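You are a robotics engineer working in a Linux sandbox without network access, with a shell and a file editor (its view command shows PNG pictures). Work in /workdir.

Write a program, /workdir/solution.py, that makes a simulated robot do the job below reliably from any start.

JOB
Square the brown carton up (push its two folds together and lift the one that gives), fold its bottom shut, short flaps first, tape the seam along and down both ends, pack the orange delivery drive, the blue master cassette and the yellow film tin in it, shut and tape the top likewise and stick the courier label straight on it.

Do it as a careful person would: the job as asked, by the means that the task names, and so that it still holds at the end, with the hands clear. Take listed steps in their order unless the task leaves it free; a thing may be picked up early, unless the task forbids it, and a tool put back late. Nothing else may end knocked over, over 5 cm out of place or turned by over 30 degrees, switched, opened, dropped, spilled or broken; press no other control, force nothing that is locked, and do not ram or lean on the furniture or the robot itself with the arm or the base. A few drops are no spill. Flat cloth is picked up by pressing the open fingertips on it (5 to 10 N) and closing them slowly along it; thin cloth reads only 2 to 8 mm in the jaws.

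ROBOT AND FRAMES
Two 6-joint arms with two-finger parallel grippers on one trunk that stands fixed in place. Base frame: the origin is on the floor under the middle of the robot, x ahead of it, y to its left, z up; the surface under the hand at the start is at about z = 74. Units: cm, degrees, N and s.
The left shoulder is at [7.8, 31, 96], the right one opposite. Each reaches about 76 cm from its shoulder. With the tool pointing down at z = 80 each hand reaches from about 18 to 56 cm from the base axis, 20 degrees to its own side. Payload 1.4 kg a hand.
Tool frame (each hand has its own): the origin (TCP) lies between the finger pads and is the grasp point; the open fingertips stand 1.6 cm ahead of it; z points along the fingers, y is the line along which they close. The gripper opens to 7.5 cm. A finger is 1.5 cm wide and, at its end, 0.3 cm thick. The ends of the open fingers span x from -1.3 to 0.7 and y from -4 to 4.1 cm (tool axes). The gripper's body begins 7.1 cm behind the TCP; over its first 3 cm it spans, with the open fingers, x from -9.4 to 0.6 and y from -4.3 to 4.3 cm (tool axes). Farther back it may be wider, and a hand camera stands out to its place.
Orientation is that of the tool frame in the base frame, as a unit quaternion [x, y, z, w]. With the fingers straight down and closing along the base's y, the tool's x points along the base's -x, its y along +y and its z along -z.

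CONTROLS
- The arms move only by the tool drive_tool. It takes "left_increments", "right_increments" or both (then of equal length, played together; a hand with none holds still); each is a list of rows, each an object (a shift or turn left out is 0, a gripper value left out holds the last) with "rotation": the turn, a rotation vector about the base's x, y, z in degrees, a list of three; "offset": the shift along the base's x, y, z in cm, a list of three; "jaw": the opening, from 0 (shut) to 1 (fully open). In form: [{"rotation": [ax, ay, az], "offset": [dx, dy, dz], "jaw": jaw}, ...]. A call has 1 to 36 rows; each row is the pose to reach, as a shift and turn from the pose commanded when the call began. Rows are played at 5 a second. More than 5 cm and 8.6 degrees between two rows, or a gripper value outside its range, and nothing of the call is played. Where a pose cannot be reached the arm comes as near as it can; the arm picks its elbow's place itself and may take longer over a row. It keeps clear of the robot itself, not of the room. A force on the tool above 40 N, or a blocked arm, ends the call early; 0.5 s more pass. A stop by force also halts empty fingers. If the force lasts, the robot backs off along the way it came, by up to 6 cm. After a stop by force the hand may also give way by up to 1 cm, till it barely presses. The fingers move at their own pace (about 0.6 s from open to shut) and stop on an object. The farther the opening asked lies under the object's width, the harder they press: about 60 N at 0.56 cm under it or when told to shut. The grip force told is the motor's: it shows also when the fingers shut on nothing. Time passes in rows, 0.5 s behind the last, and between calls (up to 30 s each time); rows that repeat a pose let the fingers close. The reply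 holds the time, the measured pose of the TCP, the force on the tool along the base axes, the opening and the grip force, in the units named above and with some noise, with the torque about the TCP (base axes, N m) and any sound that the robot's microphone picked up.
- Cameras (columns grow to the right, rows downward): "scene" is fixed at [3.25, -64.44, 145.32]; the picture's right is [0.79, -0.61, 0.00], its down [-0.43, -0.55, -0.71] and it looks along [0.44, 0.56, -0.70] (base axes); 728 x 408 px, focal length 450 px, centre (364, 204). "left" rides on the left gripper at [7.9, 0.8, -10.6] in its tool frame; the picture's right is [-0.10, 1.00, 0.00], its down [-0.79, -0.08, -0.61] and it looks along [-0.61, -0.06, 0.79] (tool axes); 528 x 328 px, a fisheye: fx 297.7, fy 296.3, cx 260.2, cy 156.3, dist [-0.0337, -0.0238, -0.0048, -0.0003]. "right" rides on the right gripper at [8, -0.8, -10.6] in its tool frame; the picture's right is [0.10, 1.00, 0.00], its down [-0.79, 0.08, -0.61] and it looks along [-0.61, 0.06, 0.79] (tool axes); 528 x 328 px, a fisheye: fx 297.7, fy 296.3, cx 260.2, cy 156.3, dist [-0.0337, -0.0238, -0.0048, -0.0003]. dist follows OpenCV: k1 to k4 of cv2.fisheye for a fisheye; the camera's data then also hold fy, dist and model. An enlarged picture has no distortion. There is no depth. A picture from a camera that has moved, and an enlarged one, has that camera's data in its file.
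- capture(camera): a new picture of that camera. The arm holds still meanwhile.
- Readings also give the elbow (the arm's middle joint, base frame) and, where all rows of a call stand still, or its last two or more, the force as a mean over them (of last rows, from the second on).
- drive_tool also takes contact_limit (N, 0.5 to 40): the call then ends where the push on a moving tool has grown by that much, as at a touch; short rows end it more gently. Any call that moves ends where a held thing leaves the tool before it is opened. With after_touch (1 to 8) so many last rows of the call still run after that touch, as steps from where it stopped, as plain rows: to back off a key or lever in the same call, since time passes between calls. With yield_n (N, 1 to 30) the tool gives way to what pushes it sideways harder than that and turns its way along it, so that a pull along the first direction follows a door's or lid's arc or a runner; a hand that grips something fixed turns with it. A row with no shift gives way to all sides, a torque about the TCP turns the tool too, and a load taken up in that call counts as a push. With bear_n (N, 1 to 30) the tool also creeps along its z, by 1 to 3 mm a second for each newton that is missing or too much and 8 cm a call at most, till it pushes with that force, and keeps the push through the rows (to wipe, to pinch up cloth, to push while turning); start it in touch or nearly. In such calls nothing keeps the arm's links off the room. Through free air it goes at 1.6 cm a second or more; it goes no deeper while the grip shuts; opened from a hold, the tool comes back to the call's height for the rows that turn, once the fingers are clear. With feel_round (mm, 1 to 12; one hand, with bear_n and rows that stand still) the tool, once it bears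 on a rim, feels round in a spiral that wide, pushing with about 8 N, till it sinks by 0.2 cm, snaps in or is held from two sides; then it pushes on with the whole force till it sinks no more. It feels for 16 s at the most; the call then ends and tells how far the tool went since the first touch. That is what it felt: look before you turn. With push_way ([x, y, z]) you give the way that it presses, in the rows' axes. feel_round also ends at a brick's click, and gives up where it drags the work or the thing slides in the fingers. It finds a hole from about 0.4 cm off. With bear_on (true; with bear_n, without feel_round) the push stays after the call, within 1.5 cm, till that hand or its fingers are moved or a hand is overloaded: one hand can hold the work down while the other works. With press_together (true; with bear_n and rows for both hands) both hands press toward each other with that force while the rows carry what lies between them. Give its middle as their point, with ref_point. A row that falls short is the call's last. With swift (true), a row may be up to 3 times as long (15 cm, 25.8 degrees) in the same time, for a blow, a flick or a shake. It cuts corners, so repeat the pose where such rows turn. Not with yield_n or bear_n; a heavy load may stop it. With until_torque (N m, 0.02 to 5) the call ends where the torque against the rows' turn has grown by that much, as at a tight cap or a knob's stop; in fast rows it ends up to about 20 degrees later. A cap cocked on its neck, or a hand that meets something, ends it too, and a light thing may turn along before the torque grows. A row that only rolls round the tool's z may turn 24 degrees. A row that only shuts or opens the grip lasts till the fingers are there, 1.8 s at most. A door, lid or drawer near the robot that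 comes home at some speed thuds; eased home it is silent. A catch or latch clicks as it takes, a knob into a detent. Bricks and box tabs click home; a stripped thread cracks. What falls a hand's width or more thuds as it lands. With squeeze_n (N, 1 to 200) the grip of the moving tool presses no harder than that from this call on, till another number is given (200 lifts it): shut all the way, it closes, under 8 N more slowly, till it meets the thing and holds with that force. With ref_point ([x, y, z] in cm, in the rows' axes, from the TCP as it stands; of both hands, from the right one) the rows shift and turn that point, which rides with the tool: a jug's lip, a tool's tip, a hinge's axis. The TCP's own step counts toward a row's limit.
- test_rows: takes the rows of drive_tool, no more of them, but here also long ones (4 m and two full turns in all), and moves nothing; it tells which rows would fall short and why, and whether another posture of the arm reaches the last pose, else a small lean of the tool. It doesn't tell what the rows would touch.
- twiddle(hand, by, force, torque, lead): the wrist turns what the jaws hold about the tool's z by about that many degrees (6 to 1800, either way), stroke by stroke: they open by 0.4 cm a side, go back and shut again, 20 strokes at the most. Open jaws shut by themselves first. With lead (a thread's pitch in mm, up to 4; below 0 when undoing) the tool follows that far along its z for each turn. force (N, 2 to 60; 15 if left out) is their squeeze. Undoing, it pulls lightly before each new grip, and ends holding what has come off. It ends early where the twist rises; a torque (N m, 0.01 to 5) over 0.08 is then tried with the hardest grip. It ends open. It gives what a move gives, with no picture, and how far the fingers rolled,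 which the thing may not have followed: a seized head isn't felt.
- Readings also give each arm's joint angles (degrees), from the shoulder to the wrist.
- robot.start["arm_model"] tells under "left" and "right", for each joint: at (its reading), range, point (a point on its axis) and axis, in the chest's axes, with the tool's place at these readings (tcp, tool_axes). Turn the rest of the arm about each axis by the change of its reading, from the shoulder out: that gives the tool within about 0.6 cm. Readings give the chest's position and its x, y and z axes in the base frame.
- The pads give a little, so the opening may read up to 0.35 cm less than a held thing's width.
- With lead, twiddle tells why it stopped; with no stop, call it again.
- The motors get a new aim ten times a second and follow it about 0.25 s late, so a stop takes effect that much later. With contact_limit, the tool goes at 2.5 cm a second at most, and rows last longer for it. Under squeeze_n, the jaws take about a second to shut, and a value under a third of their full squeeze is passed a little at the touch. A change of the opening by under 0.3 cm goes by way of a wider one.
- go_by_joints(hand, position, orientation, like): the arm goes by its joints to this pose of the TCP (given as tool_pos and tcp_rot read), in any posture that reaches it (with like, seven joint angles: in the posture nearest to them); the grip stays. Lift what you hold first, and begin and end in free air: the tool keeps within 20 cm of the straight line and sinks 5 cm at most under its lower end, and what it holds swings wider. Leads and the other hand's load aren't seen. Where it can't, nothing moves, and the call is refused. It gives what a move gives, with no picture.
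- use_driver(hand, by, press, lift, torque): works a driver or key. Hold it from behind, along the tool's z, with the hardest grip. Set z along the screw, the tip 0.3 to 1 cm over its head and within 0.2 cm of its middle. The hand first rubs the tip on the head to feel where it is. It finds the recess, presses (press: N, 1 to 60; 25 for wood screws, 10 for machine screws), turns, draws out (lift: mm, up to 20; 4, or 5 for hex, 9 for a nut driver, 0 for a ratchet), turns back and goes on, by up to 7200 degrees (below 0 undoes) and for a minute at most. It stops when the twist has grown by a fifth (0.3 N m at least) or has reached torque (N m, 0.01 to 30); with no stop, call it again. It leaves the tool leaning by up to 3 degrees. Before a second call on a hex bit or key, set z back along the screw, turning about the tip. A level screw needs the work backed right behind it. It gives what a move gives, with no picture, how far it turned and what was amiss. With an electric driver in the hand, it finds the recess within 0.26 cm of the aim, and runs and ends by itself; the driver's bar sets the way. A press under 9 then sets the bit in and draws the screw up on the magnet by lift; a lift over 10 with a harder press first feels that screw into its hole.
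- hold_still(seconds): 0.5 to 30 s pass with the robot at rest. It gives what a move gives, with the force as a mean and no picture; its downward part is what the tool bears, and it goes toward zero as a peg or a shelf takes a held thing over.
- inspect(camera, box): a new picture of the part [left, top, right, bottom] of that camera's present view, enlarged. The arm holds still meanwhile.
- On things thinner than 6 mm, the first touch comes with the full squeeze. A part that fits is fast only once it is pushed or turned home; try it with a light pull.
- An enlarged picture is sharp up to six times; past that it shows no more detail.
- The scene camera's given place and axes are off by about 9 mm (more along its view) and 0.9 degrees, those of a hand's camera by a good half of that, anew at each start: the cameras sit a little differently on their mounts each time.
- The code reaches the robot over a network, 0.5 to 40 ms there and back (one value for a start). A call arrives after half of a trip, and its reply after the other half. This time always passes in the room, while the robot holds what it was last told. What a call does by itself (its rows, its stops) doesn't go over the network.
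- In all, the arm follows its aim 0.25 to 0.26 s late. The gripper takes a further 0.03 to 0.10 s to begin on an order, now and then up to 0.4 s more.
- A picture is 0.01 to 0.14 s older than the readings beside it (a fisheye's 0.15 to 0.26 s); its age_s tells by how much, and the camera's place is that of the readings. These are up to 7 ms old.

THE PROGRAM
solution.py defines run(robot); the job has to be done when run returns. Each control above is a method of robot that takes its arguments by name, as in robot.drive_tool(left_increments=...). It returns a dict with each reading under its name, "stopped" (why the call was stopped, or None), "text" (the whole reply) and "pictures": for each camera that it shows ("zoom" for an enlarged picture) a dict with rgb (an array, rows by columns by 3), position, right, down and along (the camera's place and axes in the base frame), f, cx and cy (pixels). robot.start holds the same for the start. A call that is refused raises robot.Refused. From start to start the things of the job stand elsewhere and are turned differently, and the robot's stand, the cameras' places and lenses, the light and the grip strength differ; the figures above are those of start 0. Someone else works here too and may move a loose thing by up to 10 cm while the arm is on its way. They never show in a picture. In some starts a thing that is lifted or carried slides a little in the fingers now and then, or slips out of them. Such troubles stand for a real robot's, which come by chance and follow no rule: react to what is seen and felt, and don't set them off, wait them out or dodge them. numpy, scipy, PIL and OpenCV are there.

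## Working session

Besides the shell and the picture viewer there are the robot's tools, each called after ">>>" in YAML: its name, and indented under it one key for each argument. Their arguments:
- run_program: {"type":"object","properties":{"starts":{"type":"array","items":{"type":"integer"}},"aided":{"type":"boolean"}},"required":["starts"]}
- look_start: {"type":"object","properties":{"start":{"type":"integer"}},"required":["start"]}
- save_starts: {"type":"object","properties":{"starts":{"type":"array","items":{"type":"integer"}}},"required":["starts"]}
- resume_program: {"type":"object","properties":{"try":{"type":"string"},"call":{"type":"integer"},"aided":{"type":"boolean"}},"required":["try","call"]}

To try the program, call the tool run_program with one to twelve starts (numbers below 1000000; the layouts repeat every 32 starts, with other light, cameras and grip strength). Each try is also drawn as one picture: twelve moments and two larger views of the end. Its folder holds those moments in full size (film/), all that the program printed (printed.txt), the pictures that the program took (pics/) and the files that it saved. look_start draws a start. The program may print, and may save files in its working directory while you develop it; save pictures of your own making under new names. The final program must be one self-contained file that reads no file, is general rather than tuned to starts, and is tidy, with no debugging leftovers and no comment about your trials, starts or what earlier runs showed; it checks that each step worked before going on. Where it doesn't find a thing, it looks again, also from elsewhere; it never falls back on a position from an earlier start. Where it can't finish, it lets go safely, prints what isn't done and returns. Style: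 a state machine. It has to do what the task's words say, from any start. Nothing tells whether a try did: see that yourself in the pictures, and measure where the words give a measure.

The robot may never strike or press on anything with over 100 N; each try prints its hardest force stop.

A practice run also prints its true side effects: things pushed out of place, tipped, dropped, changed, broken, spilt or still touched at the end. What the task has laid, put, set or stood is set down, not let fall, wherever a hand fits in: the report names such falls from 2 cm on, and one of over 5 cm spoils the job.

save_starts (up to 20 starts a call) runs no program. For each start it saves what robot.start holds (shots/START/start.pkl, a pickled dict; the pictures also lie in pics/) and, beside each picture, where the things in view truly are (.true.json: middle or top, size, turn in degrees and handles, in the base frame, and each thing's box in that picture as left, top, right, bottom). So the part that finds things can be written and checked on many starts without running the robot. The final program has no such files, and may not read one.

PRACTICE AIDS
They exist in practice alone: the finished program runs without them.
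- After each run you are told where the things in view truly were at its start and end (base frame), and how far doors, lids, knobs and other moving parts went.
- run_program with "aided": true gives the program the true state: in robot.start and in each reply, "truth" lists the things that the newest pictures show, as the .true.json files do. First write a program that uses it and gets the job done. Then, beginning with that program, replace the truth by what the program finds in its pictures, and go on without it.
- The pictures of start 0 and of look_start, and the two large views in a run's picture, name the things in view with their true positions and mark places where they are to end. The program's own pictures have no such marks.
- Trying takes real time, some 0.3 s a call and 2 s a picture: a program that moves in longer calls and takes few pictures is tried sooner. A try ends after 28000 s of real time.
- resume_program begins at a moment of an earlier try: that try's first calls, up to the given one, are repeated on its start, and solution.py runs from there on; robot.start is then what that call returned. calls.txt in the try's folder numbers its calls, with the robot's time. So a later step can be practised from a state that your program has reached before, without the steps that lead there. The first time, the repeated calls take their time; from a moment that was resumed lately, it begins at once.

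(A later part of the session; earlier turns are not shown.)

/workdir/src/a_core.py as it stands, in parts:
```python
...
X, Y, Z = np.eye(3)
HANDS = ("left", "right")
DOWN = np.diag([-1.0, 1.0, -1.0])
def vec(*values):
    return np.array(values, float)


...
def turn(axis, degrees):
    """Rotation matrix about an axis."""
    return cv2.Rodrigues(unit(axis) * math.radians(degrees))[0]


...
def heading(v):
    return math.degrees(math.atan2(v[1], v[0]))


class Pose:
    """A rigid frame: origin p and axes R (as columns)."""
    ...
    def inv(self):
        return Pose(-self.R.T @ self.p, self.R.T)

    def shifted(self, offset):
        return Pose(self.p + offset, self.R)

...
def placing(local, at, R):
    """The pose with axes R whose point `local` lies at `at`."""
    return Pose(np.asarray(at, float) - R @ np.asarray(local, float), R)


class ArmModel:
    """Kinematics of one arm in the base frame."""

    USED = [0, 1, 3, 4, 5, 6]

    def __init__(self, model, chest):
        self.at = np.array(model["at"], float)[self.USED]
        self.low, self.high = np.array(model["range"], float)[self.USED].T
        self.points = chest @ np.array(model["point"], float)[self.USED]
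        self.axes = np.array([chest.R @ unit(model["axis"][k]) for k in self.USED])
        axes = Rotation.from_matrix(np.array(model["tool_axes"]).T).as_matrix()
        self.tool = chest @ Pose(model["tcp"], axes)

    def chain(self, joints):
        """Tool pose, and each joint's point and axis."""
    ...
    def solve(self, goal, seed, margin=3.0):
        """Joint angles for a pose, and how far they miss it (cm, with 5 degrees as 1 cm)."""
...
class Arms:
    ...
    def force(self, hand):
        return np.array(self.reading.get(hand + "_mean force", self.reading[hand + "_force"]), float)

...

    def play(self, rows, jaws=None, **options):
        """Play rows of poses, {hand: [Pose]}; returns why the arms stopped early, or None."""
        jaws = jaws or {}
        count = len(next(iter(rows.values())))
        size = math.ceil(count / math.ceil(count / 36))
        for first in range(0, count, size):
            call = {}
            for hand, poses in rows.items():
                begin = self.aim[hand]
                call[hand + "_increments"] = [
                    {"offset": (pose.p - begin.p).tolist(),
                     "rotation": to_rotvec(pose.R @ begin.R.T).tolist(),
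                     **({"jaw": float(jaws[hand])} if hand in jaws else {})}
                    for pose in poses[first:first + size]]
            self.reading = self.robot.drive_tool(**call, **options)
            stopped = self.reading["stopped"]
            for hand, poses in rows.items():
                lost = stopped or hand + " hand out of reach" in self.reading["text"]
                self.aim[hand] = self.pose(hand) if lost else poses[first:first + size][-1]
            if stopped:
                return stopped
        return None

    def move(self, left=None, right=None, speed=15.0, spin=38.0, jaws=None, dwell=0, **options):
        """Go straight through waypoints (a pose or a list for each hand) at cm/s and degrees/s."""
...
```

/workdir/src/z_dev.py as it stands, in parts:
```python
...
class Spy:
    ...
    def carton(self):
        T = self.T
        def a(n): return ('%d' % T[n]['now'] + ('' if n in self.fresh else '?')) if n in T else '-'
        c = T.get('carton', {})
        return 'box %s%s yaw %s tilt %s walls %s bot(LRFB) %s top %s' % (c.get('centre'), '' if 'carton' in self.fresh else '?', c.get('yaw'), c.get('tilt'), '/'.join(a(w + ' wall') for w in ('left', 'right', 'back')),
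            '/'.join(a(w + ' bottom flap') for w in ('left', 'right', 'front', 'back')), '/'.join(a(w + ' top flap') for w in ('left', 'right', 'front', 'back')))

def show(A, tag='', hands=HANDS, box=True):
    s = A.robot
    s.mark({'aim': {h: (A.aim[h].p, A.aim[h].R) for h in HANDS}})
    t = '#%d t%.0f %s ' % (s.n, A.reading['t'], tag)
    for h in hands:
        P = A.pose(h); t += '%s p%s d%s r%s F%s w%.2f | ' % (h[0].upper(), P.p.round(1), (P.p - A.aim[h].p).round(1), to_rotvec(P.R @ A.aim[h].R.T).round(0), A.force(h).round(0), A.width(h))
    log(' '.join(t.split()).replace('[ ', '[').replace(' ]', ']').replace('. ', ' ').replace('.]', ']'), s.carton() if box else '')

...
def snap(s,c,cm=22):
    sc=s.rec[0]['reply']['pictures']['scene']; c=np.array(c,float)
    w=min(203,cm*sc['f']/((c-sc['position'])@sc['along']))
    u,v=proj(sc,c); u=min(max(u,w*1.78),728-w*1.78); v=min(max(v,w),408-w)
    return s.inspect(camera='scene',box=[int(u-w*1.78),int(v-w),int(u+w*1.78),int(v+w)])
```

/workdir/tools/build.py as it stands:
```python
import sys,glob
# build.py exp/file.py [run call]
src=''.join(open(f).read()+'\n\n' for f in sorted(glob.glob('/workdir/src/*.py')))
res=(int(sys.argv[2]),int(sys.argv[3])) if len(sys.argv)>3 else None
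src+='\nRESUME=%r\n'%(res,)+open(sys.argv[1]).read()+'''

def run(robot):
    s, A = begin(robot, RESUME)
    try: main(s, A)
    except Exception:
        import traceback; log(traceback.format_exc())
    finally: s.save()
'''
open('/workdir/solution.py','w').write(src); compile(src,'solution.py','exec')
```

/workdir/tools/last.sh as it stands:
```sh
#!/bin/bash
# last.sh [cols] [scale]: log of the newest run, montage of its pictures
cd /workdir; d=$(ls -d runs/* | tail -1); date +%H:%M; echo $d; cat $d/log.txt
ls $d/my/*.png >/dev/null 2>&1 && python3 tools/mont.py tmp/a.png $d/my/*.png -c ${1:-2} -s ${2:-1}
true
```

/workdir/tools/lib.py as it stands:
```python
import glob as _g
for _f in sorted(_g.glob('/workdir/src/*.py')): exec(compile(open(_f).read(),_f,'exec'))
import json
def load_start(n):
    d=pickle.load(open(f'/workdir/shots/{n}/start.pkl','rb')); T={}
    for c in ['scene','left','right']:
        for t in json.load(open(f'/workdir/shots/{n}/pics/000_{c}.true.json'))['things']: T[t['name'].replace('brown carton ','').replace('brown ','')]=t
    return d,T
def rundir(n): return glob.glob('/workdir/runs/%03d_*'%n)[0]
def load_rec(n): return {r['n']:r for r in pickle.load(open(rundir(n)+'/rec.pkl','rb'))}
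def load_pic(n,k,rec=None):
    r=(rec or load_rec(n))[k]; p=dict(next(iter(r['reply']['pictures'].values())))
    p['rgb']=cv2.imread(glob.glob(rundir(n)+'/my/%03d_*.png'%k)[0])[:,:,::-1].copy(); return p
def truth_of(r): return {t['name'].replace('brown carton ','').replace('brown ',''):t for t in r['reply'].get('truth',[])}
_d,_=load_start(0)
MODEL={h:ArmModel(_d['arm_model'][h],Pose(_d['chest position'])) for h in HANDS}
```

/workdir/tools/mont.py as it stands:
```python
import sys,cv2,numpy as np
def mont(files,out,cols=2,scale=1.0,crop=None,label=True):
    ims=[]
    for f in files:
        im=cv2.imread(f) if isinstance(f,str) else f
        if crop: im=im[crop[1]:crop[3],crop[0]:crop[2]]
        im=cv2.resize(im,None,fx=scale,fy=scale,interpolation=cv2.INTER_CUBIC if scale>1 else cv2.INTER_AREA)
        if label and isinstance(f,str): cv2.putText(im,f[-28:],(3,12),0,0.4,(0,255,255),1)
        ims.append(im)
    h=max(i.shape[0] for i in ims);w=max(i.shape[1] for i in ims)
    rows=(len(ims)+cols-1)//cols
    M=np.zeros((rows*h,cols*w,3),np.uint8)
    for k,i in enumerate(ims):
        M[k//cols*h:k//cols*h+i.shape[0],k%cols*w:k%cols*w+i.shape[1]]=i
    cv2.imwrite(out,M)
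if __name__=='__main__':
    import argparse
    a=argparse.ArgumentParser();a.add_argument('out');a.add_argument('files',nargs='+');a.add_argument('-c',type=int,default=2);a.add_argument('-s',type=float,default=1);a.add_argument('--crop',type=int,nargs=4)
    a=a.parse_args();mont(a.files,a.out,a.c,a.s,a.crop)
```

```bash
cd /workdir; python3 - <<'E'
s=open('src/a_core.py').read()
s=s.replace('''    USED = [0, 1, 3, 4, 5, 6]
''','''    USED = [0, 1, 3, 4, 5, 6]
    STIFFNESS = np.radians([8000.0, 8000.0, 8000.0, 1000.0, 1000.0, 1000.0])  # N cm per degree
''')
s=s.replace('''    def play(self, rows''','''    def pushing(self, hand, pose, force, point=(0, 0, 0)):
        """The aim at which the soft arm rests at `pose` while its tool point exerts `force`."""
        model = self.model[hand]
        joints, _ = model.solve(pose, self.joints(hand), 0.0)
        rest, points, axes = model.chain(joints)
        torques = np.cross(axes, rest @ point - points) @ np.asarray(force, float)
        return model.chain(joints + torques / model.STIFFNESS)[0]

    def felt(self, hand, point=(0, 0, 0)):
        """The force on a tool point, from how far the joints have given way."""
        model, joints = self.model[hand], self.joints(hand)
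        pose, points, axes = model.chain(joints)
        given = joints - model.solve(self.aim[hand] @ self.pose(hand).inv() @ pose, joints, 0.0)[0]
        levers = np.cross(axes, pose @ point - points) / model.STIFFNESS[:, None]
        return np.linalg.lstsq(levers, given, rcond=None)[0]

    def play(self, rows''')
open('src/a_core.py','w').write(s)
s=open('src/z_dev.py').read()
s=s.replace("A.force(h).round(0)","A.felt(h,POINT[h]).round(0)").replace("def show(","POINT={h:vec(-0.3,0,1.6) for h in HANDS}\ndef show(").replace(".replace('.]', ']')",".replace('.]', ']').replace('-0 ','0 ').replace('-0]','0]')")
open('src/z_dev.py','w').write(s)
E
cat > exp/e2.py <<'E'
TIP=vec(-0.3,0,1.6)
def main(s,A):
    c=s.T['carton']; F=vec(*c['centre'][:2],74); yaw=c['yaw']+90
    Rz=turn(Z,yaw); w=Rz@X; u=-Rz@Y
    def L(a,z,t=10,f=0,fz=0): return A.pushing('left',placing(TIP,F+a*u+z*Z,Rz@turn(X,-t)@turn(Y,-10)@DOWN),f*u+fz*Z,TIP)
    def R(a,z,t=0,f=0,fz=0): return A.pushing('right',placing(TIP,F+a*u+z*Z,Rz@turn(X,t)@turn(Y,-10)@DOWN),-f*u+fz*Z,TIP)
    A.move(left=L(-12,1,30),right=R(25,1,15)); A.move(left=L(-12,0.1,30),right=R(25,0.1,15),speed=3); show(A,'low')
    A.move(left=L(-10.4,0.15,30,1),right=R(23.6,0.15,15,1),speed=3); show(A,'touch')
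    for f in (4,8):
        A.move(left=L(-10.4,0.1,30,f,-2),right=R(23.6,0.2,15,f),speed=3); show(A,'push%d'%f)
    for th,f in ((8,8),(16,6),(30,3),(45,2),(60,1.5),(75,1),(90,1),(105,1),(120,1)):
        t=math.radians(th); r=13.3 if th<50 else 13.3-(th-45)/45*2 if th<90 else 11.3
        A.move(left=L(-10.4,0.1,min(58,30+th*0.3),f,-2),right=R(10.3+r*math.cos(t),r*math.sin(t)-(0.3 if th<50 else 0),15,f),speed=5); show(A,'th%d'%th)
        if th in (16,60,120): snap(s,F+5*u+8*Z)
    for th in (105,90,75,60):
        t=math.radians(th); r=11.3
        A.move(right=R(10.5+r*math.cos(t),r*math.sin(t),40),speed=5); show(A,'back%d'%th,[])
    snap(s,F+5*u+8*Z)
E
python3 tools/build.py exp/e2.py 5 2
```

```text
(no output)
```

>>> resume_program:
  try: "005_start7"
  call: 2
  aided: true

```text
start 7: the program ran to its end; ended at 26 s after 22 calls; force stops 0; side effects: cc carton is still touched; cc carton right is still touched; picture: runs/006_start7/film.png
truly, at the start (base frame, cm): brown carton middle [38.5, -2.8, 74.2], turned -79.0 degrees; orange delivery drive middle [51.6, 28.0, 75.0], turned -88.0 degrees; brown carton inside top [34.4, -3.6, 80.8], turned -79.0 degrees; blue master cassette middle [37.4, 24.3, 74.8], turned -139.0 degrees; yellow film tin middle [60.0, 6.1, 75.0], turned -176.0 degrees; courier label middle [59.3, 22.2, 81.5], turned -86.0 degrees; brown carton front bottom flap middle [30.5, -4.3, 74.2], turned to 0.0 degrees (shut 90.0, open 0.0); brown carton back bottom flap middle [32.9, -17.1, 75.0], turned to 0.0 degrees (shut 90.0, open 0.0); brown carton left bottom flap middle [30.2, -0.8, 74.8], turned to 0.0 degrees (shut 90.0, open 0.0); brown carton back wall middle [40.9, -15.5, 75.0], turned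 to 178.0 degrees (shut 90.0, open 0.0); brown carton left wall middle [37.8, 0.7, 74.8], turned to 2.0 degrees (shut 90.0, open 0.0); brown carton right bottom flap middle [34.0, -20.4, 74.4], turned to -0.0 degrees (shut 90.0, open 0.0); brown carton right wall middle [41.6, -19.0, 74.4], turned to 2.0 degrees (shut 90.0, open 0.0); brown carton front top flap middle [46.5, -1.2, 74.2], turned to 0.0 degrees (shut 90.0, open 0.0); brown carton left top flap middle [45.4, 2.1, 74.8], turned to 0.0 degrees (shut 90.0, open 0.0); brown carton back top flap middle [48.9, -14.0, 75.0], turned to 0.0 degrees (shut 90.0, open 0.0)
truly, at the end (base frame, cm): brown carton middle [38.9, -1.6, 74.2], turned -79.0 degrees; orange delivery drive middle [51.6, 28.0, 75.0], turned -88.0 degrees; brown carton inside top [34.7, -2.4, 80.8], turned -79.0 degrees; blue master cassette middle [37.4, 24.3, 74.8], turned -139.0 degrees; courier label middle [59.3, 22.2, 81.5], turned -86.0 degrees; brown carton left wall middle [37.7, 4.7, 79.8], turned to 55.4 degrees (shut 90.0, open 0.0); brown carton right wall middle [41.4, -15.3, 79.6], turned to 55.4 degrees (shut 90.0, open 0.0); brown carton right bottom flap middle [33.8, -16.7, 79.6], turned to -0.0 degrees (shut 90.0, open 0.0); brown carton left bottom flap middle [30.1, 3.3, 79.8], turned to 0.0 degrees (shut 90.0, open 0.0); brown carton left top flap middle [45.3, 6.1, 79.8], turned to -0.0 degrees (shut 90.0, open 0.0); brown carton back wall middle [40.2, -8.9, 85.3], turned to 124.6 degrees (shut 90.0, open 0.0); brown carton right top flap middle [49.0, -13.8, 79.6], turned to -0.0 degrees (shut 90.0, open 0.0); brown carton back bottom flap middle [32.2, -10.4, 85.3], turned to -0.0 degrees (shut 90.0, open 0.0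); brown carton front bottom flap middle [30.9, -3.1, 74.2], turned to 1.3 degrees (shut 90.0, open 0.0); brown carton back top flap middle [48.2, -7.4, 85.3], turned to -0.0 degrees (shut 90.0, open 0.0); brown carton front top flap middle [46.9, -0.1, 74.2], turned to 0.6 degrees (shut 90.0, open 0.0)
truly, parts that move: brown carton front bottom flap turns from 90 (shut) to 0 (open) degrees: 0 at the start, 0 to 1.4 on the way, 1.3 at the end; brown carton back bottom flap turns from 90 (shut) to 0 (open) degrees: 0 at the start, 0 to 0 on the way, -0 at the end; brown carton left bottom flap turns from 90 (shut) to 0 (open) degrees: 0 at the start, 0 to 0 on the way, 0 at the end; brown carton back wall turns from 90 (shut) to 0 (open) degrees: 178 at the start, 103.5 to 178 on the way, 124.6 at the end; brown carton left wall turns from 90 (shut) to 0 (open) degrees: 2 at the start, 2 to 76.5 on the way, 55.4 at the end; brown carton right bottom flap turns from 90 (shut) to 0 (open) degrees: -0 at the start, -0 to -0 on the way, -0 at the end; brown carton right wall turns from 90 (shut) to 0 (open) degrees: 2 at the start, 2 to 76.5 on the way, 55.4 at the end; brown carton front top flap turns from 90 (shut) to 0 (open) degrees: 0 at the start, 0 to 0.6 on the way, 0.6 at the end
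```

```bash
/workdir/tools/last.sh 2 0.8
```

```text
03:32
runs/006_start7
#4 t6 low L p[35.6 9.6 75.7] d[0.1 0 0.3] r[0 0 0] F[0 1 2] w0.00 | R p[42.7 -27.9 75.7] d[0 0 0.2] r[0 0 0] F[0 0 1] w0.00 | box [38.5, -2.8, 74.2] yaw -79.0 tilt 0 walls 2/2/178 bot(LRFB) 0/0/0/0 top 0/0/0?/0?
#5 t7 touch L p[36 7.5 75.9] d[-0.1 -0.1 0.1] r[0 0 0] F[0 1 1] w0.00 | R p[42.4 -26.3 75.7] d[0.1 -0.3 0] r[0 0 0] F[0 -1 0] w0.00 | box [38.5, -2.8, 74.2] yaw -79.0 tilt 0 walls 2/2/178 bot(LRFB) 0/0/0/0 top 0/0/0?/0?
#6 t8 push4 L p[36.1 7.3 76] d[-0.1 0.5 -0.1] r[1 0 0] F[-1 3 2] w0.00 | R p[42.1 -25.7 75.8] d[0.4 -1.1 -0.2] r[-2 -1 0] F[0 -2 0] w0.00 | box [38.5, -2.6, 74.2] yaw -79.0 tilt 0 walls 2/2/178 bot(LRFB) 0/0/0/0 top 0/0/0?/0?
#7 t10 push8 L p[36.1 7.2 76] d[-0.8 2.1 -1.3] r[5 3 2] F[-1 6 2] w0.00 | R p[42 -25.5 75.7] d[1.2 -2.7 -0.5] r[-6 -2 -1] F[1 -6 0] w0.00 | box [38.5, -2.6, 74.2] yaw -79.0 tilt 0 walls 2/2/178 bot(LRFB) 0/0/0/0 top 0/0/0?/0?
#8 t11 th8 L p[36.1 7.3 76] d[-0.7 2 -1.3] r[5 3 2] F[-2 7 2] w0.00 | R p[42 -25.5 76.7] d[1.2 -2.8 -0.9] r[-6 -3 -1] F[1 -5 -2] w0.00 | box [38.5, -2.6, 74.4] yaw -80.0 tilt 1 walls 2/2/178 bot(LRFB) 0/0/0/0 top 0/0/0?/0?
#9 t12 th16 L p[36.1 7.4 75.9] d[-0.3 1.1 -0.6] r[3 1 1] F[-1 5 2] w0.00 | R p[41.8 -25.4 78.5] d[0.6 -2.2 -0.7] r[-5 -1 0] F[1 -4 -2] w0.00 | box [38.5, -2.6, 75.0] yaw -80.0 tilt 5 walls 2/2/178 bot(LRFB) 0/0/0/0 top 0/0/0?/0?
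#11 t13 th30 L p[35.9 7.9 75.7] d[0.1 0.2 0.2] r[0 0 0] F[-1 3 3] w0.00 | R p[42.3 -24.8 81.5] d[0.6 -1.4 -0.5] r[-3 -1 -1] F[1 -3 -2] w0.00 | box [38.6, -2.3, 75.9] yaw -79.0 tilt 10 walls 2/2/178 bot(LRFB) 0/0/0/0 top 0/0/0?/0?
#12 t15 th45 L p[35.8 8.2 75.5] d[0.2 0 0.5] r[0 0 0] F[-1 3 4] w0.00 | R p[42.3 -23.8 84.3] d[0.8 -2 -0.4] r[-4 -2 -1] F[1 -4 -1] w0.00 | box [38.5, -1.8, 76.7] yaw -79.0 tilt 15 walls 2/2/178 bot(LRFB) 0/0/0/0 top 0/0/0/0?
#13 t16 th60 L p[35.7 8.5 75.4] d[0.3 0 0.6] r[-1 -1 0] F[-1 4 4] w0.00 | R p[42.5 -22.6 86.3] d[1.5 -3.7 -0.3] r[-7 -3 -2] F[2 -8 1] w0.00 | box [38.6, -1.5, 77.3] yaw -78.0 tilt 18 walls 2/2/178 bot(LRFB) 0/0/0/0 top 0/0/0/0?
#15 t17 th75 L p[35.9 9.4 75.3] d[0.5 0.7 0.8] r[-1 0 1] F[-3 11 9] w0.00 | R p[42.7 -21 87.1] d[2.2 -5.1 0] r[-10 -5 -2] F[3 -11 2] w0.00 | box [38.8, -0.5, 77.5] yaw -78.0 tilt 19 walls 2/2/178 bot(LRFB) 0/0/0/0 top 0/0/0?/0
#16 t19 th90 L p[35.9 9.8 75.2] d[0.6 1.1 0.8] r[-1 0 1] F[-5 15 9] w0.00 | R p[42.7 -20.3 87.1] d[2.8 -7.4 0.2] r[-15 -6 -4] F[3 -15 4] w0.00 | box [38.9, -0.1, 77.5] yaw -78.0 tilt 19 walls 2/2/178 bot(LRFB) 0/0/0/0 top 0/0/0?/0
#17 t20 th105 L p[36 10.1 75.1] d[0.6 1.4 0.7] r[-1 0 2] F[-5 17 10] w0.00 | R p[43.1 -19.4 87.4] d[3.8 -9.4 0.8] r[-20 -9 -5] F[4 -19 7] w0.00 | box [39.1, 0.2, 77.6] yaw -77.0 tilt 20 walls 2/2/178 bot(LRFB) 0/0/0/0 top 0/0/0?/0
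#18 t21 th120 L p[36 10.1 75.1] d[0.7 1.4 0.8] r[-1 0 2] F[-5 17 11] w0.00 | R p[42.3 -14.4 87.5] d[3.5 -7 2.1] r[-16 -9 -4] F[2 -16 14] w0.00 | box [39.4, -0.2, 74.2] yaw -76.0 tilt 0 walls 65/65/114 bot(LRFB) 0/0/1/0 top 0/0/0?/0
#20 t23 back105 box [38.8, -1.1, 76.8] yaw -80.0 tilt 14 walls 76/76/103 bot(LRFB) 0/0/1/0 top 0/0/0/0?
#21 t24 back90 box [38.7, -1.3, 76.6] yaw -80.0 tilt 13 walls 56/56/123 bot(LRFB) 0/0/1/0 top 0/0/0?/0
#22 t25 back75 box [38.8, -1.6, 75.3] yaw -80.0 tilt 6 walls 55/55/124 bot(LRFB) 0/0/1/0 top 0/0/0?/0
#23 t26 back60 box [38.9, -1.6, 74.2] yaw -79.0 tilt 0 walls 55/55/124 bot(LRFB) 0/0/1/0 top 0/0/0?/0
```

View /workdir/tmp/a.png

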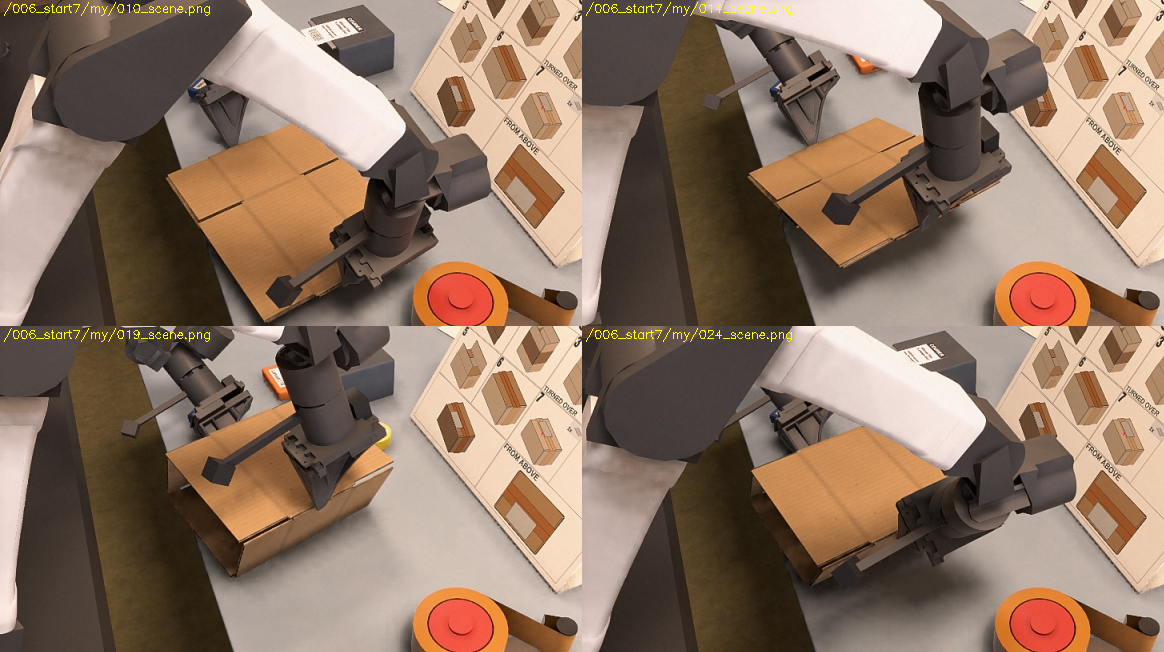

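```bash
cd /workdir
cat >> src/z_dev.py <<'E'

def true_box(T, names=None):
    """Carton frame from truth: x to left wall, y front->back, z to top; origin at centre. Returns pose, shear angle."""
    names = names if names is not None else T
    th = next((T[w]['now'] if w != 'back wall' else 180 - T[w]['now'] for w in ('left wall', 'right wall', 'back wall') if w in names), T['left wall']['now'])
    d = vec(-math.cos(math.radians(th)), math.sin(math.radians(th)), 0); n = vec(d[1], -d[0], 0)
    mid = {'front': -6.5 * d - .175 * Y, 'back': 6.5 * d + .175 * Y, 'left': 10 * X + .175 * n, 'right': -10 * X - .175 * n}
    a, b = [], []
    for k, m in mid.items():
        w = 'carton' if k == 'front' else k + ' wall'
        if w in names: a.append(m); b.append(T[w]['centre'])
        for e, sg in (('top', 1), ('bottom', -1)):
            f = '%s %s flap' % (k, e)
            if f in names: a.append(m + sg * (4.8 if k in ('front', 'back') else 4.45) * Z); b.append(T[f]['pivot'])
    a, b = np.array(a), np.array(b)
    R = Rotation.align_vectors(b - b.mean(0), a - a.mean(0))[0].as_matrix()
    return Pose(b.mean(0) - R @ a.mean(0), R), th
E
python3 - <<'E'
s=open('/workdir/src/z_dev.py').read()
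a=s.index("        c = T.get('carton', {})"); b=s.index("            '/'.join(a(w + ' bottom")
s=s[:a]+'''        if 'left wall' not in T: return ''
        try: B, th = true_box(T, self.fresh)
        except Exception: return 'box?'
        return 'box %s yaw %.0f roll %.0f pitch %.0f th %.0f bot(LRFB) %s top %s' % (B.p.round(1).tolist(), heading(B.R[:, 0]) - 90, math.degrees(math.asin(B.R[2, 0])), math.degrees(math.atan2(B.R[2, 1], B.R[2, 2])), th,
'''+s[b:]
open('/workdir/src/z_dev.py','w').write(s)
E
cat > exp/e3.py <<'E'
TIP=vec(-0.3,0,1.6)
def main(s,A):
    c=s.T['carton']; F=vec(*c['centre'][:2],74); yaw=c['yaw']+90
    Rz=turn(Z,yaw); w=Rz@X; u=-Rz@Y
    a=F-10.2*u+0.3*Z
    def step(ang,d,f,tl=50,**k):
        e=u*math.cos(math.radians(ang))+Z*math.sin(math.radians(ang))
        l=A.pushing('left',placing(TIP,a-0.3*u-0.2*Z,Rz@turn(X,-tl)@turn(Y,-10)@DOWN),f*0.7*u-(2+0.2*f)*Z,TIP)
        r=A.pushing('right',placing(TIP-0.5*Z,a+d*e+0.3*Z,Rz@turn(X,15-0.7*ang)@turn(Y,-10)@DOWN),-f*e,TIP)
        A.move(left=l,right=r,speed=6); show(A,'a%d d%.1f f%d'%(ang,d,f))
    for ang in (5,15,25,33): step(ang,33.7,6,30+ang*0.7)
    for d in (30,27,25,23,21,20): step(33+(30-d)*0.4,d,4,56)
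    snap(s,F+5*u+8*Z)
    for d in (22,24,27): step(35,d,0,56)
    A.move(left=A.aim['left'].shifted(-3*u+6*Z),right=A.aim['right'].shifted(3*u)); show(A,'free')
    B,th=true_box(s.T,s.fresh); Rz=turn(Z,heading(B.R[:,0])-90); v=Rz@Y
    def side(h,c,gap,phi,f=0):
        sg=1 if h=='left' else -1
        return A.pushing(h,placing(TIP,c+sg*(10.35+gap)*v,Rz@turn(Y,-phi)@turn(X,-sg*40)@DOWN),-sg*f*v,TIP)
    def both(c,gap,phi,f=0,**k):
        A.move(left=side('left',c,gap,phi,f),right=side('right',c,gap,phi,f),**k); show(A,'phi%d f%d'%(phi,f))
    both(B.p+2*Z,3,55); both(B.p,0.3,55,4,speed=5); both(B.p+8*Z,0.3,55,4); snap(s,B.p+8*Z)
    both(B.p+8*Z,0.3,25,4); both(B.p+8*Z,0.3,-5,4); snap(s,B.p+8*Z)
E
python3 tools/build.py exp/e3.py 6 6
```

```text
(no output)
```

>>> resume_program:
  try: "006_start7"
  call: 6
  aided: true

```text
start 7: the program ran to its end; ended at 33 s after 22 calls; force stops 0; side effects: none; picture: runs/007_start7/film.png
truly, at the start (base frame, cm): brown carton middle [38.5, -2.8, 74.2], turned -79.0 degrees; orange delivery drive middle [51.6, 28.0, 75.0], turned -88.0 degrees; brown carton inside top [34.4, -3.6, 80.8], turned -79.0 degrees; blue master cassette middle [37.4, 24.3, 74.8], turned -139.0 degrees; yellow film tin middle [60.0, 6.1, 75.0], turned -176.0 degrees; courier label middle [59.3, 22.2, 81.5], turned -86.0 degrees; brown carton front bottom flap middle [30.5, -4.3, 74.2], turned to 0.0 degrees (shut 90.0, open 0.0); brown carton back bottom flap middle [32.9, -17.1, 75.0], turned to 0.0 degrees (shut 90.0, open 0.0); brown carton left bottom flap middle [30.2, -0.8, 74.8], turned to 0.0 degrees (shut 90.0, open 0.0); brown carton back wall middle [40.9, -15.5, 75.0], turned to 178.0 degrees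 (shut 90.0, open 0.0); brown carton left wall middle [37.8, 0.7, 74.8], turned to 2.0 degrees (shut 90.0, open 0.0); brown carton right bottom flap middle [34.0, -20.4, 74.4], turned to -0.0 degrees (shut 90.0, open 0.0); brown carton right wall middle [41.6, -19.0, 74.4], turned to 2.0 degrees (shut 90.0, open 0.0); brown carton front top flap middle [46.5, -1.2, 74.2], turned to 0.0 degrees (shut 90.0, open 0.0); brown carton left top flap middle [45.4, 2.1, 74.8], turned to 0.0 degrees (shut 90.0, open 0.0); brown carton back top flap middle [48.9, -14.0, 75.0], turned to 0.0 degrees (shut 90.0, open 0.0)
truly, at the end (base frame, cm): brown carton middle [38.3, 0.1, 74.2], turned -78.0 degrees; orange delivery drive middle [51.6, 28.0, 75.0], turned -88.0 degrees; brown carton inside top [34.1, -0.7, 80.8], turned -78.0 degrees; blue master cassette middle [37.4, 24.3, 74.8], turned -139.0 degrees; yellow film tin middle [60.0, 6.1, 75.0], turned -176.0 degrees; courier label middle [59.3, 22.2, 81.5], turned -86.0 degrees; brown carton back wall middle [40.5, -10.9, 81.0], turned to 150.4 degrees (shut 90.0, open 0.0); brown carton left wall middle [37.4, 4.5, 77.7], turned to 29.6 degrees (shut 90.0, open 0.0); brown carton right wall middle [41.4, -15.3, 77.4], turned to 29.6 degrees (shut 90.0, open 0.0); brown carton back bottom flap middle [32.6, -12.6, 81.0], turned to -0.0 degrees (shut 90.0, open 0.0); brown carton back top flap middle [48.5, -9.3, 81.0], turned to -0.0 degrees (shut 90.0, open 0.0); brown carton left top flap middle [45.0, 6.1, 77.7], turned to 0.0 degrees (shut 90.0, open 0.0); brown carton left bottom flap middle [29.8, 2.9, 77.7], turned to 0.0 degrees (shut 90.0, open 0.0); brown carton right bottom flap middle [33.8, -16.8, 77.4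], turned to -0.0 degrees (shut 90.0, open 0.0); brown carton right top flap middle [49.0, -13.7, 77.4], turned to -0.0 degrees (shut 90.0, open 0.0); brown carton front top flap middle [46.2, 1.8, 74.2], turned to 0.2 degrees (shut 90.0, open 0.0)
truly, parts that move: brown carton front bottom flap turns from 90 (shut) to 0 (open) degrees: 0 at the start, 0 to 0.5 on the way, 0.5 at the end; brown carton back bottom flap turns from 90 (shut) to 0 (open) degrees: 0 at the start, 0 to 0 on the way, -0 at the end; brown carton left bottom flap turns from 90 (shut) to 0 (open) degrees: 0 at the start, 0 to 0 on the way, 0 at the end; brown carton back wall turns from 90 (shut) to 0 (open) degrees: 178 at the start, 75.2 to 178 on the way, 150.4 at the end; brown carton left wall turns from 90 (shut) to 0 (open) degrees: 2 at the start, 2 to 104.8 on the way, 29.6 at the end; brown carton right bottom flap turns from 90 (shut) to 0 (open) degrees: -0 at the start, -0 to -0 on the way, -0 at the end; brown carton right wall turns from 90 (shut) to 0 (open) degrees: 2 at the start, 2 to 104.8 on the way, 29.6 at the end; brown carton front top flap turns from 90 (shut) to 0 (open) degrees: 0 at the start, 0 to 0.2 on the way, 0.2 at the end
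```

```bash
/workdir/tools/last.sh 2 0.8; head -8 /workdir/runs/006*/calls.txt
```

```text
03:35
runs/007_start7
#7 t10 a5 d33.7 f6 L p[36 7.8 75.8] d[0.2 0.2 0.3] r[1 0 1] F[-1 3 3] w0.00 | R p[42 -25 78.3] d[0.7 -1.9 -0.5] r[-4 -2 -1] F[1 -4 -1] w0.00 | box [39.7, -8.6, 75.8] yaw 11 roll -4 pitch 90 th 2 bot(LRFB) 0/0/0/0 top 0/0/0?/0?
#8 t11 a15 d33.7 f6 L p[35.8 8.1 75.7] d[0.2 0.2 0.4] r[0 0 0] F[-1 4 4] w0.00 | R p[41.7 -23.8 83.9] d[0.5 -1.7 -0.3] r[-3 -1 -1] F[1 -3 -1] w0.00 | box [39.5, -8.0, 78.5] yaw 10 roll -14 pitch 90 th 2 bot(LRFB) 0/0/0/0 top 0/0/0?/0
#9 t13 a25 d33.7 f6 L p[35.8 8.4 75.4] d[0.3 0.1 0.5] r[0 0 0] F[-1 4 3] w0.00 | R p[41.4 -21.6 89.1] d[0.3 -1.6 -0.2] r[-3 -1 -1] F[1 -3 -1] w0.00 | box [39.3, -7.0, 81.1] yaw 10 roll -23 pitch 90 th 2 bot(LRFB) 0/0/0/0 top 0/0/0/0?
#10 t14 a33 d33.7 f6 L p[35.7 8.6 75.3] d[0.4 0.1 0.5] r[0 -1 0] F[-1 4 3] w0.00 | R p[41.2 -19.1 93.4] d[0.3 -1.4 0.2] r[-3 -1 0] F[1 -3 1] w0.00 | box [39.2, -5.9, 83.2] yaw 11 roll -32 pitch 90 th 2 bot(LRFB) 0/0/0/0 top 0/0/0/0?
#11 t15 a33 d30.0 f4 L p[35.6 8.6 75.2] d[0.3 -0.1 0.7] r[-1 -1 0] F[-1 2 3] w0.00 | R p[41.1 -19 92.7] d[0.6 -3.5 1.3] r[-7 -2 -1] F[1 -6 5] w0.00 | box [39.2, -6.0, 82.9] yaw 11 roll -30 pitch 90 th 2 bot(LRFB) 0/0/0/0 top 0/0/0?/0
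#12 t16 a34 d27.0 f4 L p[35.7 8.7 75.2] d[0.4 -0.1 0.7] r[-1 -1 0] F[0 3 3] w0.00 | R p[41 -18.7 92.2] d[1 -6 2] r[-12 -3 -1] F[2 -10 6] w0.00 | box [39.2, -6.0, 82.7] yaw 11 roll -30 pitch 89 th 2 bot(LRFB) 0/0/0/0 top 0/0/0?/0
#13 t17 a35 d25.0 f4 L p[36.1 9.4 75.2] d[0.8 0.6 0.7] r[-1 -1 1] F[-2 8 6] w0.00 | R p[40.9 -18 91.9] d[1.3 -7.2 2.5] r[-15 -4 -1] F[3 -12 8] w0.00 | box [39.3, -5.5, 82.6] yaw 10 roll -29 pitch 89 th 2 bot(LRFB) 0/0/0/0 top 0/0/0?/0
#14 t18 a35 d23.0 f4 L p[36.2 9.6 75.2] d[0.9 0.9 0.7] r[-1 -1 2] F[-2 10 8] w0.00 | R p[40.8 -17.5 91.6] d[1.5 -8.5 3.1] r[-18 -4 -2] F[3 -14 9] w0.00 | box [39.3, -5.2, 82.5] yaw 10 roll -24 pitch 90 th 14 bot(LRFB) 0/0/0/0 top 0/0/0?/0
#15 t19 a36 d21.0 f4 L p[36.2 9.6 75.2] d[0.9 0.8 0.7] r[-1 -1 1] F[-2 10 8] w0.00 | R p[39.2 -8.7 88.5] d[0.2 -1.5 1] r[-3 -1 0] F[0 -3 4] w0.00 | box [38.5, -0.3, 80.9] yaw 10 roll 1 pitch 90 th 98 bot(LRFB) 0/0/0/0 top 0/0/0?/0
#16 t20 a37 d20.0 f4 L p[36.2 9.6 75.2] d[0.9 0.8 0.7] r[-1 -1 1] F[-2 10 8] w0.00 | R p[39 -7.4 87.5] d[0.2 -1.1 0.5] r[-2 -1 0] F[1 -2 2] w0.00 | box [38.4, 0.4, 80.8] yaw 10 roll 1 pitch 90 th 105 bot(LRFB) 0/0/0/0 top 0/0/0?/0
#18 t21 a35 d22.0 f0 L p[36.2 9.6 75.2] d[0.9 0.4 1] r[-2 -2 1] F[-1 6 6] w0.00 | R p[39.3 -10.6 87.8] d[-0.1 -0.4 -0.4] r[-1 0 0] F[1 -1 -2] w0.00 | box [38.5, -1.1, 81.0] yaw 10 roll 0 pitch 90 th 92 bot(LRFB) 0/0/0/0 top 0/0/0?/0
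#19 t22 a35 d24.0 f0 L p[36.2 9.6 75.2] d[0.9 0.4 1] r[-2 -2 1] F[-1 7 6] w0.00 | R p[39.8 -12.2 89] d[0 -0.3 -0.3] r[-1 0 0] F[1 -1 -2] w0.00 | box [38.7, -1.7, 81.6] yaw 10 roll -3 pitch 90 th 82 bot(LRFB) 0/0/0/0 top 0/0/0?/0
#20 t24 a35 d27.0 f0 L p[36.2 9.5 75.2] d[1 0.3 1] r[-2 -2 1] F[-1 6 6] w0.00 | R p[40.3 -14.2 90.7] d[0.1 0 -0.4] r[-1 0 0] F[0 -1 -2] w0.00 | box [39.3, -5.6, 79.3] yaw 10 roll 0 pitch 90 th 49 bot(LRFB) 0/0/0/0 top 0/0/0?/0
#21 t25 free L p[34.8 12.1 80] d[0.1 -0.1 -0.2] r[0 0 0] F[1 -2 -2] w0.00 | R p[40.7 -17.3 91] d[-0.2 -0.1 -0.1] r[-1 0 0] F[0 0 -1] w0.00 | box [39.3, -5.6, 79.3] yaw 10 roll 0 pitch 90 th 48 bot(LRFB) 0/0/0/0 top 0/0/0?/0
#22 t27 phi55 f0 L p[35.8 8.2 81.8] d[0.1 -0.1 0.1] r[0 0 0] F[1 -1 -1] w0.00 | R p[41 -20 82] d[0.3 0 0.3] r[0 -1 0] F[0 0 1] w0.00 | box [39.5, -6.1, 78.3] yaw 12 roll 9 pitch 90 th 31 bot(LRFB) 0/0/0/0 top 0/0/0?/0
#23 t29 phi55 f4 L p[36.1 4 81.2] d[-0.1 0.1 0] r[0 0 0] F[-1 2 1] w0.00 | R p[39.3 -16.2 80.4] d[0.3 -0.1 0.5] r[0 -1 0] F[-1 -2 2] w0.00 | box [39.6, -6.4, 77.3] yaw 12 roll 10 pitch 90 th 21 bot(LRFB) 0/0/0/0 top 0/0/0?/0
#24 t30 phi55 f4 L p[36.1 4.2 88.8] d[-0.1 0.2 -0.4] r[0 0 0] F[2 -1 -1] w0.00 | R p[38.7 -16.1 87.8] d[-0.4 0 -0.2] r[0 0 0] F[0 -1 0] w0.00 | box [39.4, -5.4, 77.6] yaw 12 roll -0 pitch 90 th 30 bot(LRFB) 0/0/0/0 top 0/0/0?/0
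#26 t31 phi25 f4 L p[36.8 4.4 89.6] d[-0.1 0.1 0.1] r[0 0 0] F[-1 1 1] w0.00 | R p[39.6 -15.9 89] d[-0.2 0 0.2] r[0 -1 0] F[0 0 1] w0.00 | box [39.4, -5.4, 77.6] yaw 12 roll -0 pitch 90 th 30 bot(LRFB) 0/0/0/0 top 0/0/0?/0
#27 t33 phi-5 f4 L p[37.5 4.5 89.4] d[0 -0.1 0] r[0 -1 0] F[1 -1 -1] w0.00 | R p[40.6 -15.7 89.3] d[-0.1 0.1 0.2] r[0 -1 0] F[1 0 0] w0.00 | box [39.4, -5.4, 77.6] yaw 12 roll -0 pitch 90 th 30 bot(LRFB) 0/0/0?/0 top 0/0/0/0
1 2.8 s drive_tool
2 3.9 s drive_tool
3 5.0 s drive_tool
4 6.0 s drive_tool
5 7.3 s drive_tool
6 8.5 s drive_tool
7 10.0 s drive_tool
8 11.1 s drive_tool
```

View /workdir/tmp/a.png

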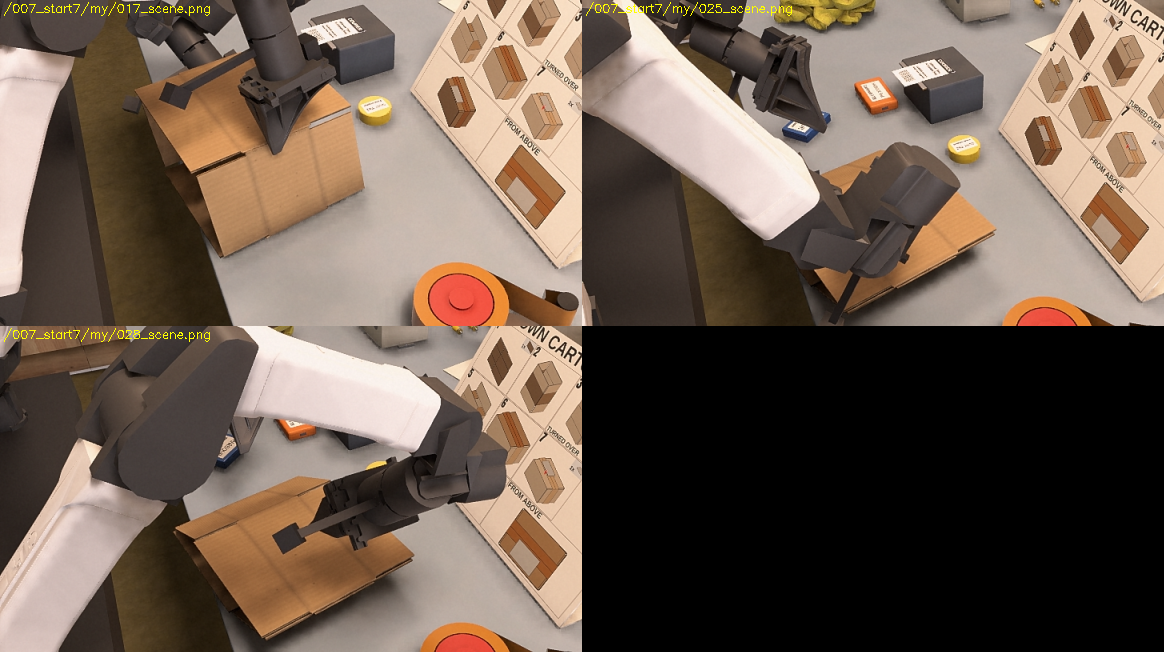

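```bash
cd /workdir; cat > exp/e3.py <<'E'
TIP=vec(-0.3,0,1.6)
def main(s,A):
    c=s.T['carton']; F=vec(*c['centre'][:2],74); yaw=c['yaw']+90
    Rz=turn(Z,yaw); w=Rz@X; u=-Rz@Y
    a=F-10*u+0.3*Z
    OUT=vec(-0.3,-2.25,1.6); POINT['right']=OUT
    def E(ang): return u*math.cos(math.radians(ang))+Z*math.sin(math.radians(ang))
    def L(p,t,f=(0,0,0)): return A.pushing('left',placing(TIP,p,Rz@turn(X,-t)@turn(Y,-10)@DOWN),f,TIP)
    def R(p,t,f=(0,0,0)): return A.pushing('right',placing(OUT,p,Rz@turn(X,t)@turn(Y,-10)@DOWN),f,OUT)
    A.move(left=L(a-2*u+Z,40),right=R(a+35*u+Z,25),jaws={'right':0.6})
    A.move(left=L(a-2*u-0.15*Z,40),right=R(a+35*u-0.15*Z,25),speed=3)
    A.move(left=L(a-0.4*u-0.15*Z,40,4*u-Z),right=R(a+33.3*u-0.1*Z,25,-5*u),speed=3); show(A,'push')
    A.move(left=[L(a-0.4*u,40+k*0.5,4*u-2*Z) for k in (5,15,25,33)],right=[R(a+33.3*E(k)-0.3*Z,25-0.7*k,-6*E(k)) for k in (5,15,25,33)],speed=8); show(A,'lifted')
    for f in (12,16,19,22,25):
        A.move(left=L(a-0.4*u,56,0.8*f*E(30)),right=R(a+33.3*E(33)-0.3*Z,5,-f*E(33)),speed=4); show(A,'f%d'%f)
        if np.linalg.norm(A.pose('right')@OUT-A.pose('left')@TIP)<30: break
    a=A.pose('left')@TIP+0.4*u; a[2]=74.3
    def C(th): return a+20*u+13*E(th)+0.4*E(th/2)
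    A.move(left=L(a-0.4*u,56,2*u),right=R(C(95)-0.6*Z,12,-2*E(30)),speed=6); show(A,'95')
    a=a+11*u
    A.move(left=L(a-0.4*u+0.2*Z,56,2*u),right=R(C(95)-0.6*Z,12,-2*E(30)),speed=6); show(A,'shift')
    A.move(left=L(a-0.4*u+0.2*Z,58,2*u),right=R(C(115)-0.6*Z,5,-4*E(55)),speed=6); show(A,'115'); snap(s,a+10*u+6*Z)
    A.move(left=[L(a-8*u+4*Z,56),L(a-17*u+8*Z,50)]); show(A,'left away')
    for th in (130,150,170):
        A.move(right=R(C(th)-0.3*Z,0,-4*E(75)),speed=6); show(A,'%d'%th,['right'])
    snap(s,a+10*u+6*Z)
    for th in (150,130,110,90):
        A.move(right=R(C(th)+0.3*Z,0),speed=6); show(A,'%d'%th,['right'])
    A.move(right=R(C(80)+4*Z,0),speed=6); show(A,'off',[])
    for k in (2,5):
        A.reading=s.hold_still(seconds=k); show(A,'wait',[])
E
python3 tools/build.py exp/e3.py 5 1
```

```text
(no output)
```

>>> resume_program:
  try: "005_start7"
  call: 1
  aided: true

```text
start 7: the program ran to its end; ended at 41 s after 24 calls; force stops 2, the hardest at 40 N; side effects: none; picture: runs/008_start7/film.png
truly, at the start (base frame, cm): brown carton middle [38.5, -2.8, 74.2], turned -79.0 degrees; orange delivery drive middle [51.6, 28.0, 75.0], turned -88.0 degrees; brown carton inside top [34.4, -3.6, 80.8], turned -79.0 degrees; blue master cassette middle [37.4, 24.3, 74.8], turned -139.0 degrees; yellow film tin middle [60.0, 6.1, 75.0], turned -176.0 degrees; courier label middle [59.3, 22.2, 81.5], turned -86.0 degrees; brown carton front bottom flap middle [30.5, -4.3, 74.2], turned to 0.0 degrees (shut 90.0, open 0.0); brown carton back bottom flap middle [32.9, -17.1, 75.0], turned to 0.0 degrees (shut 90.0, open 0.0); brown carton left bottom flap middle [30.2, -0.8, 74.8], turned to 0.0 degrees (shut 90.0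, open 0.0); brown carton back wall middle [40.9, -15.5, 75.0], turned to 178.0 degrees (shut 90.0, open 0.0); brown carton left wall middle [37.8, 0.7, 74.8], turned to 2.0 degrees (shut 90.0, open 0.0); brown carton right bottom flap middle [34.0, -20.4, 74.4], turned to -0.0 degrees (shut 90.0, open 0.0); brown carton right wall middle [41.6, -19.0, 74.4], turned to 2.0 degrees (shut 90.0, open 0.0); brown carton front top flap middle [46.5, -1.2, 74.2], turned to 0.0 degrees (shut 90.0, open 0.0); brown carton left top flap middle [45.4, 2.1, 74.8], turned to 0.0 degrees (shut 90.0, open 0.0); brown carton back top flap middle [48.9, -14.0, 75.0], turned to 0.0 degrees (shut 90.0, open 0.0)
truly, at the end (base frame, cm): brown carton middle [35.5, 5.4, 74.2], turned -79.0 degrees; orange delivery drive middle [51.6, 28.0, 75.0], turned -88.0 degrees; brown carton inside top [31.3, 4.6, 80.8], turned -79.0 degrees; blue master cassette middle [37.4, 24.3, 74.8], turned -139.0 degrees; yellow film tin middle [60.0, 6.1, 75.0], turned -176.0 degrees; courier label middle [59.3, 22.2, 81.5], turned -86.0 degrees; brown carton left wall middle [34.8, 8.9, 74.8], turned to 2.0 degrees (shut 90.0, open 0.0); brown carton left top flap middle [42.4, 10.4, 74.8], turned to 0.1 degrees (shut 90.0, open 0.0); brown carton left bottom flap middle [27.2, 7.4, 74.8], turned to -0.3 degrees (shut 90.0, open 0.0); brown carton front top flap middle [43.5, 7.0, 74.2], turned to -0.0 degrees (shut 90.0, open 0.0); brown carton front bottom flap middle [27.5, 3.9, 74.2], turned to 0.6 degrees (shut 90.0, open 0.0); red tape gun middle [48.7, -35.6, 76.9], turned 4.0 degrees; brown carton back wall middle [37.9, -7.3, 75.0], turned to 178.0 degrees (shut 90.0, open 0.0); brown carton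 back top flap middle [45.9, -5.8, 75.0], turned to 0.3 degrees (shut 90.0, open 0.0); brown carton back bottom flap middle [30.0, -8.9, 75.0], turned to 0.3 degrees (shut 90.0, open 0.0); brown carton right wall middle [38.6, -10.8, 74.4], turned to 2.0 degrees (shut 90.0, open 0.0)
truly, parts that move: brown carton front bottom flap turns from 90 (shut) to 0 (open) degrees: 0 at the start, 0 to 1 on the way, 0.6 at the end; brown carton back bottom flap turns from 90 (shut) to 0 (open) degrees: 0 at the start, 0 to 0.3 on the way, 0.3 at the end; brown carton left bottom flap turns from 90 (shut) to 0 (open) degrees: 0 at the start, -0.5 to 0 on the way, -0.3 at the end; brown carton back wall turns from 90 (shut) to 0 (open) degrees: 178 at the start, 178 to 178 on the way, 178 at the end; brown carton left wall turns from 90 (shut) to 0 (open) degrees: 2 at the start, 2 to 2 on the way, 2 at the end; brown carton right bottom flap turns from 90 (shut) to 0 (open) degrees: -0 at the start, -0 to 0.1 on the way, 0.1 at the end; brown carton right wall turns from 90 (shut) to 0 (open) degrees: 2 at the start, 2 to 2 on the way, 2 at the end; brown carton front top flap turns from 90 (shut) to 0 (open) degrees: 0 at the start, 0 to 0 on the way, -0 at the end
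```

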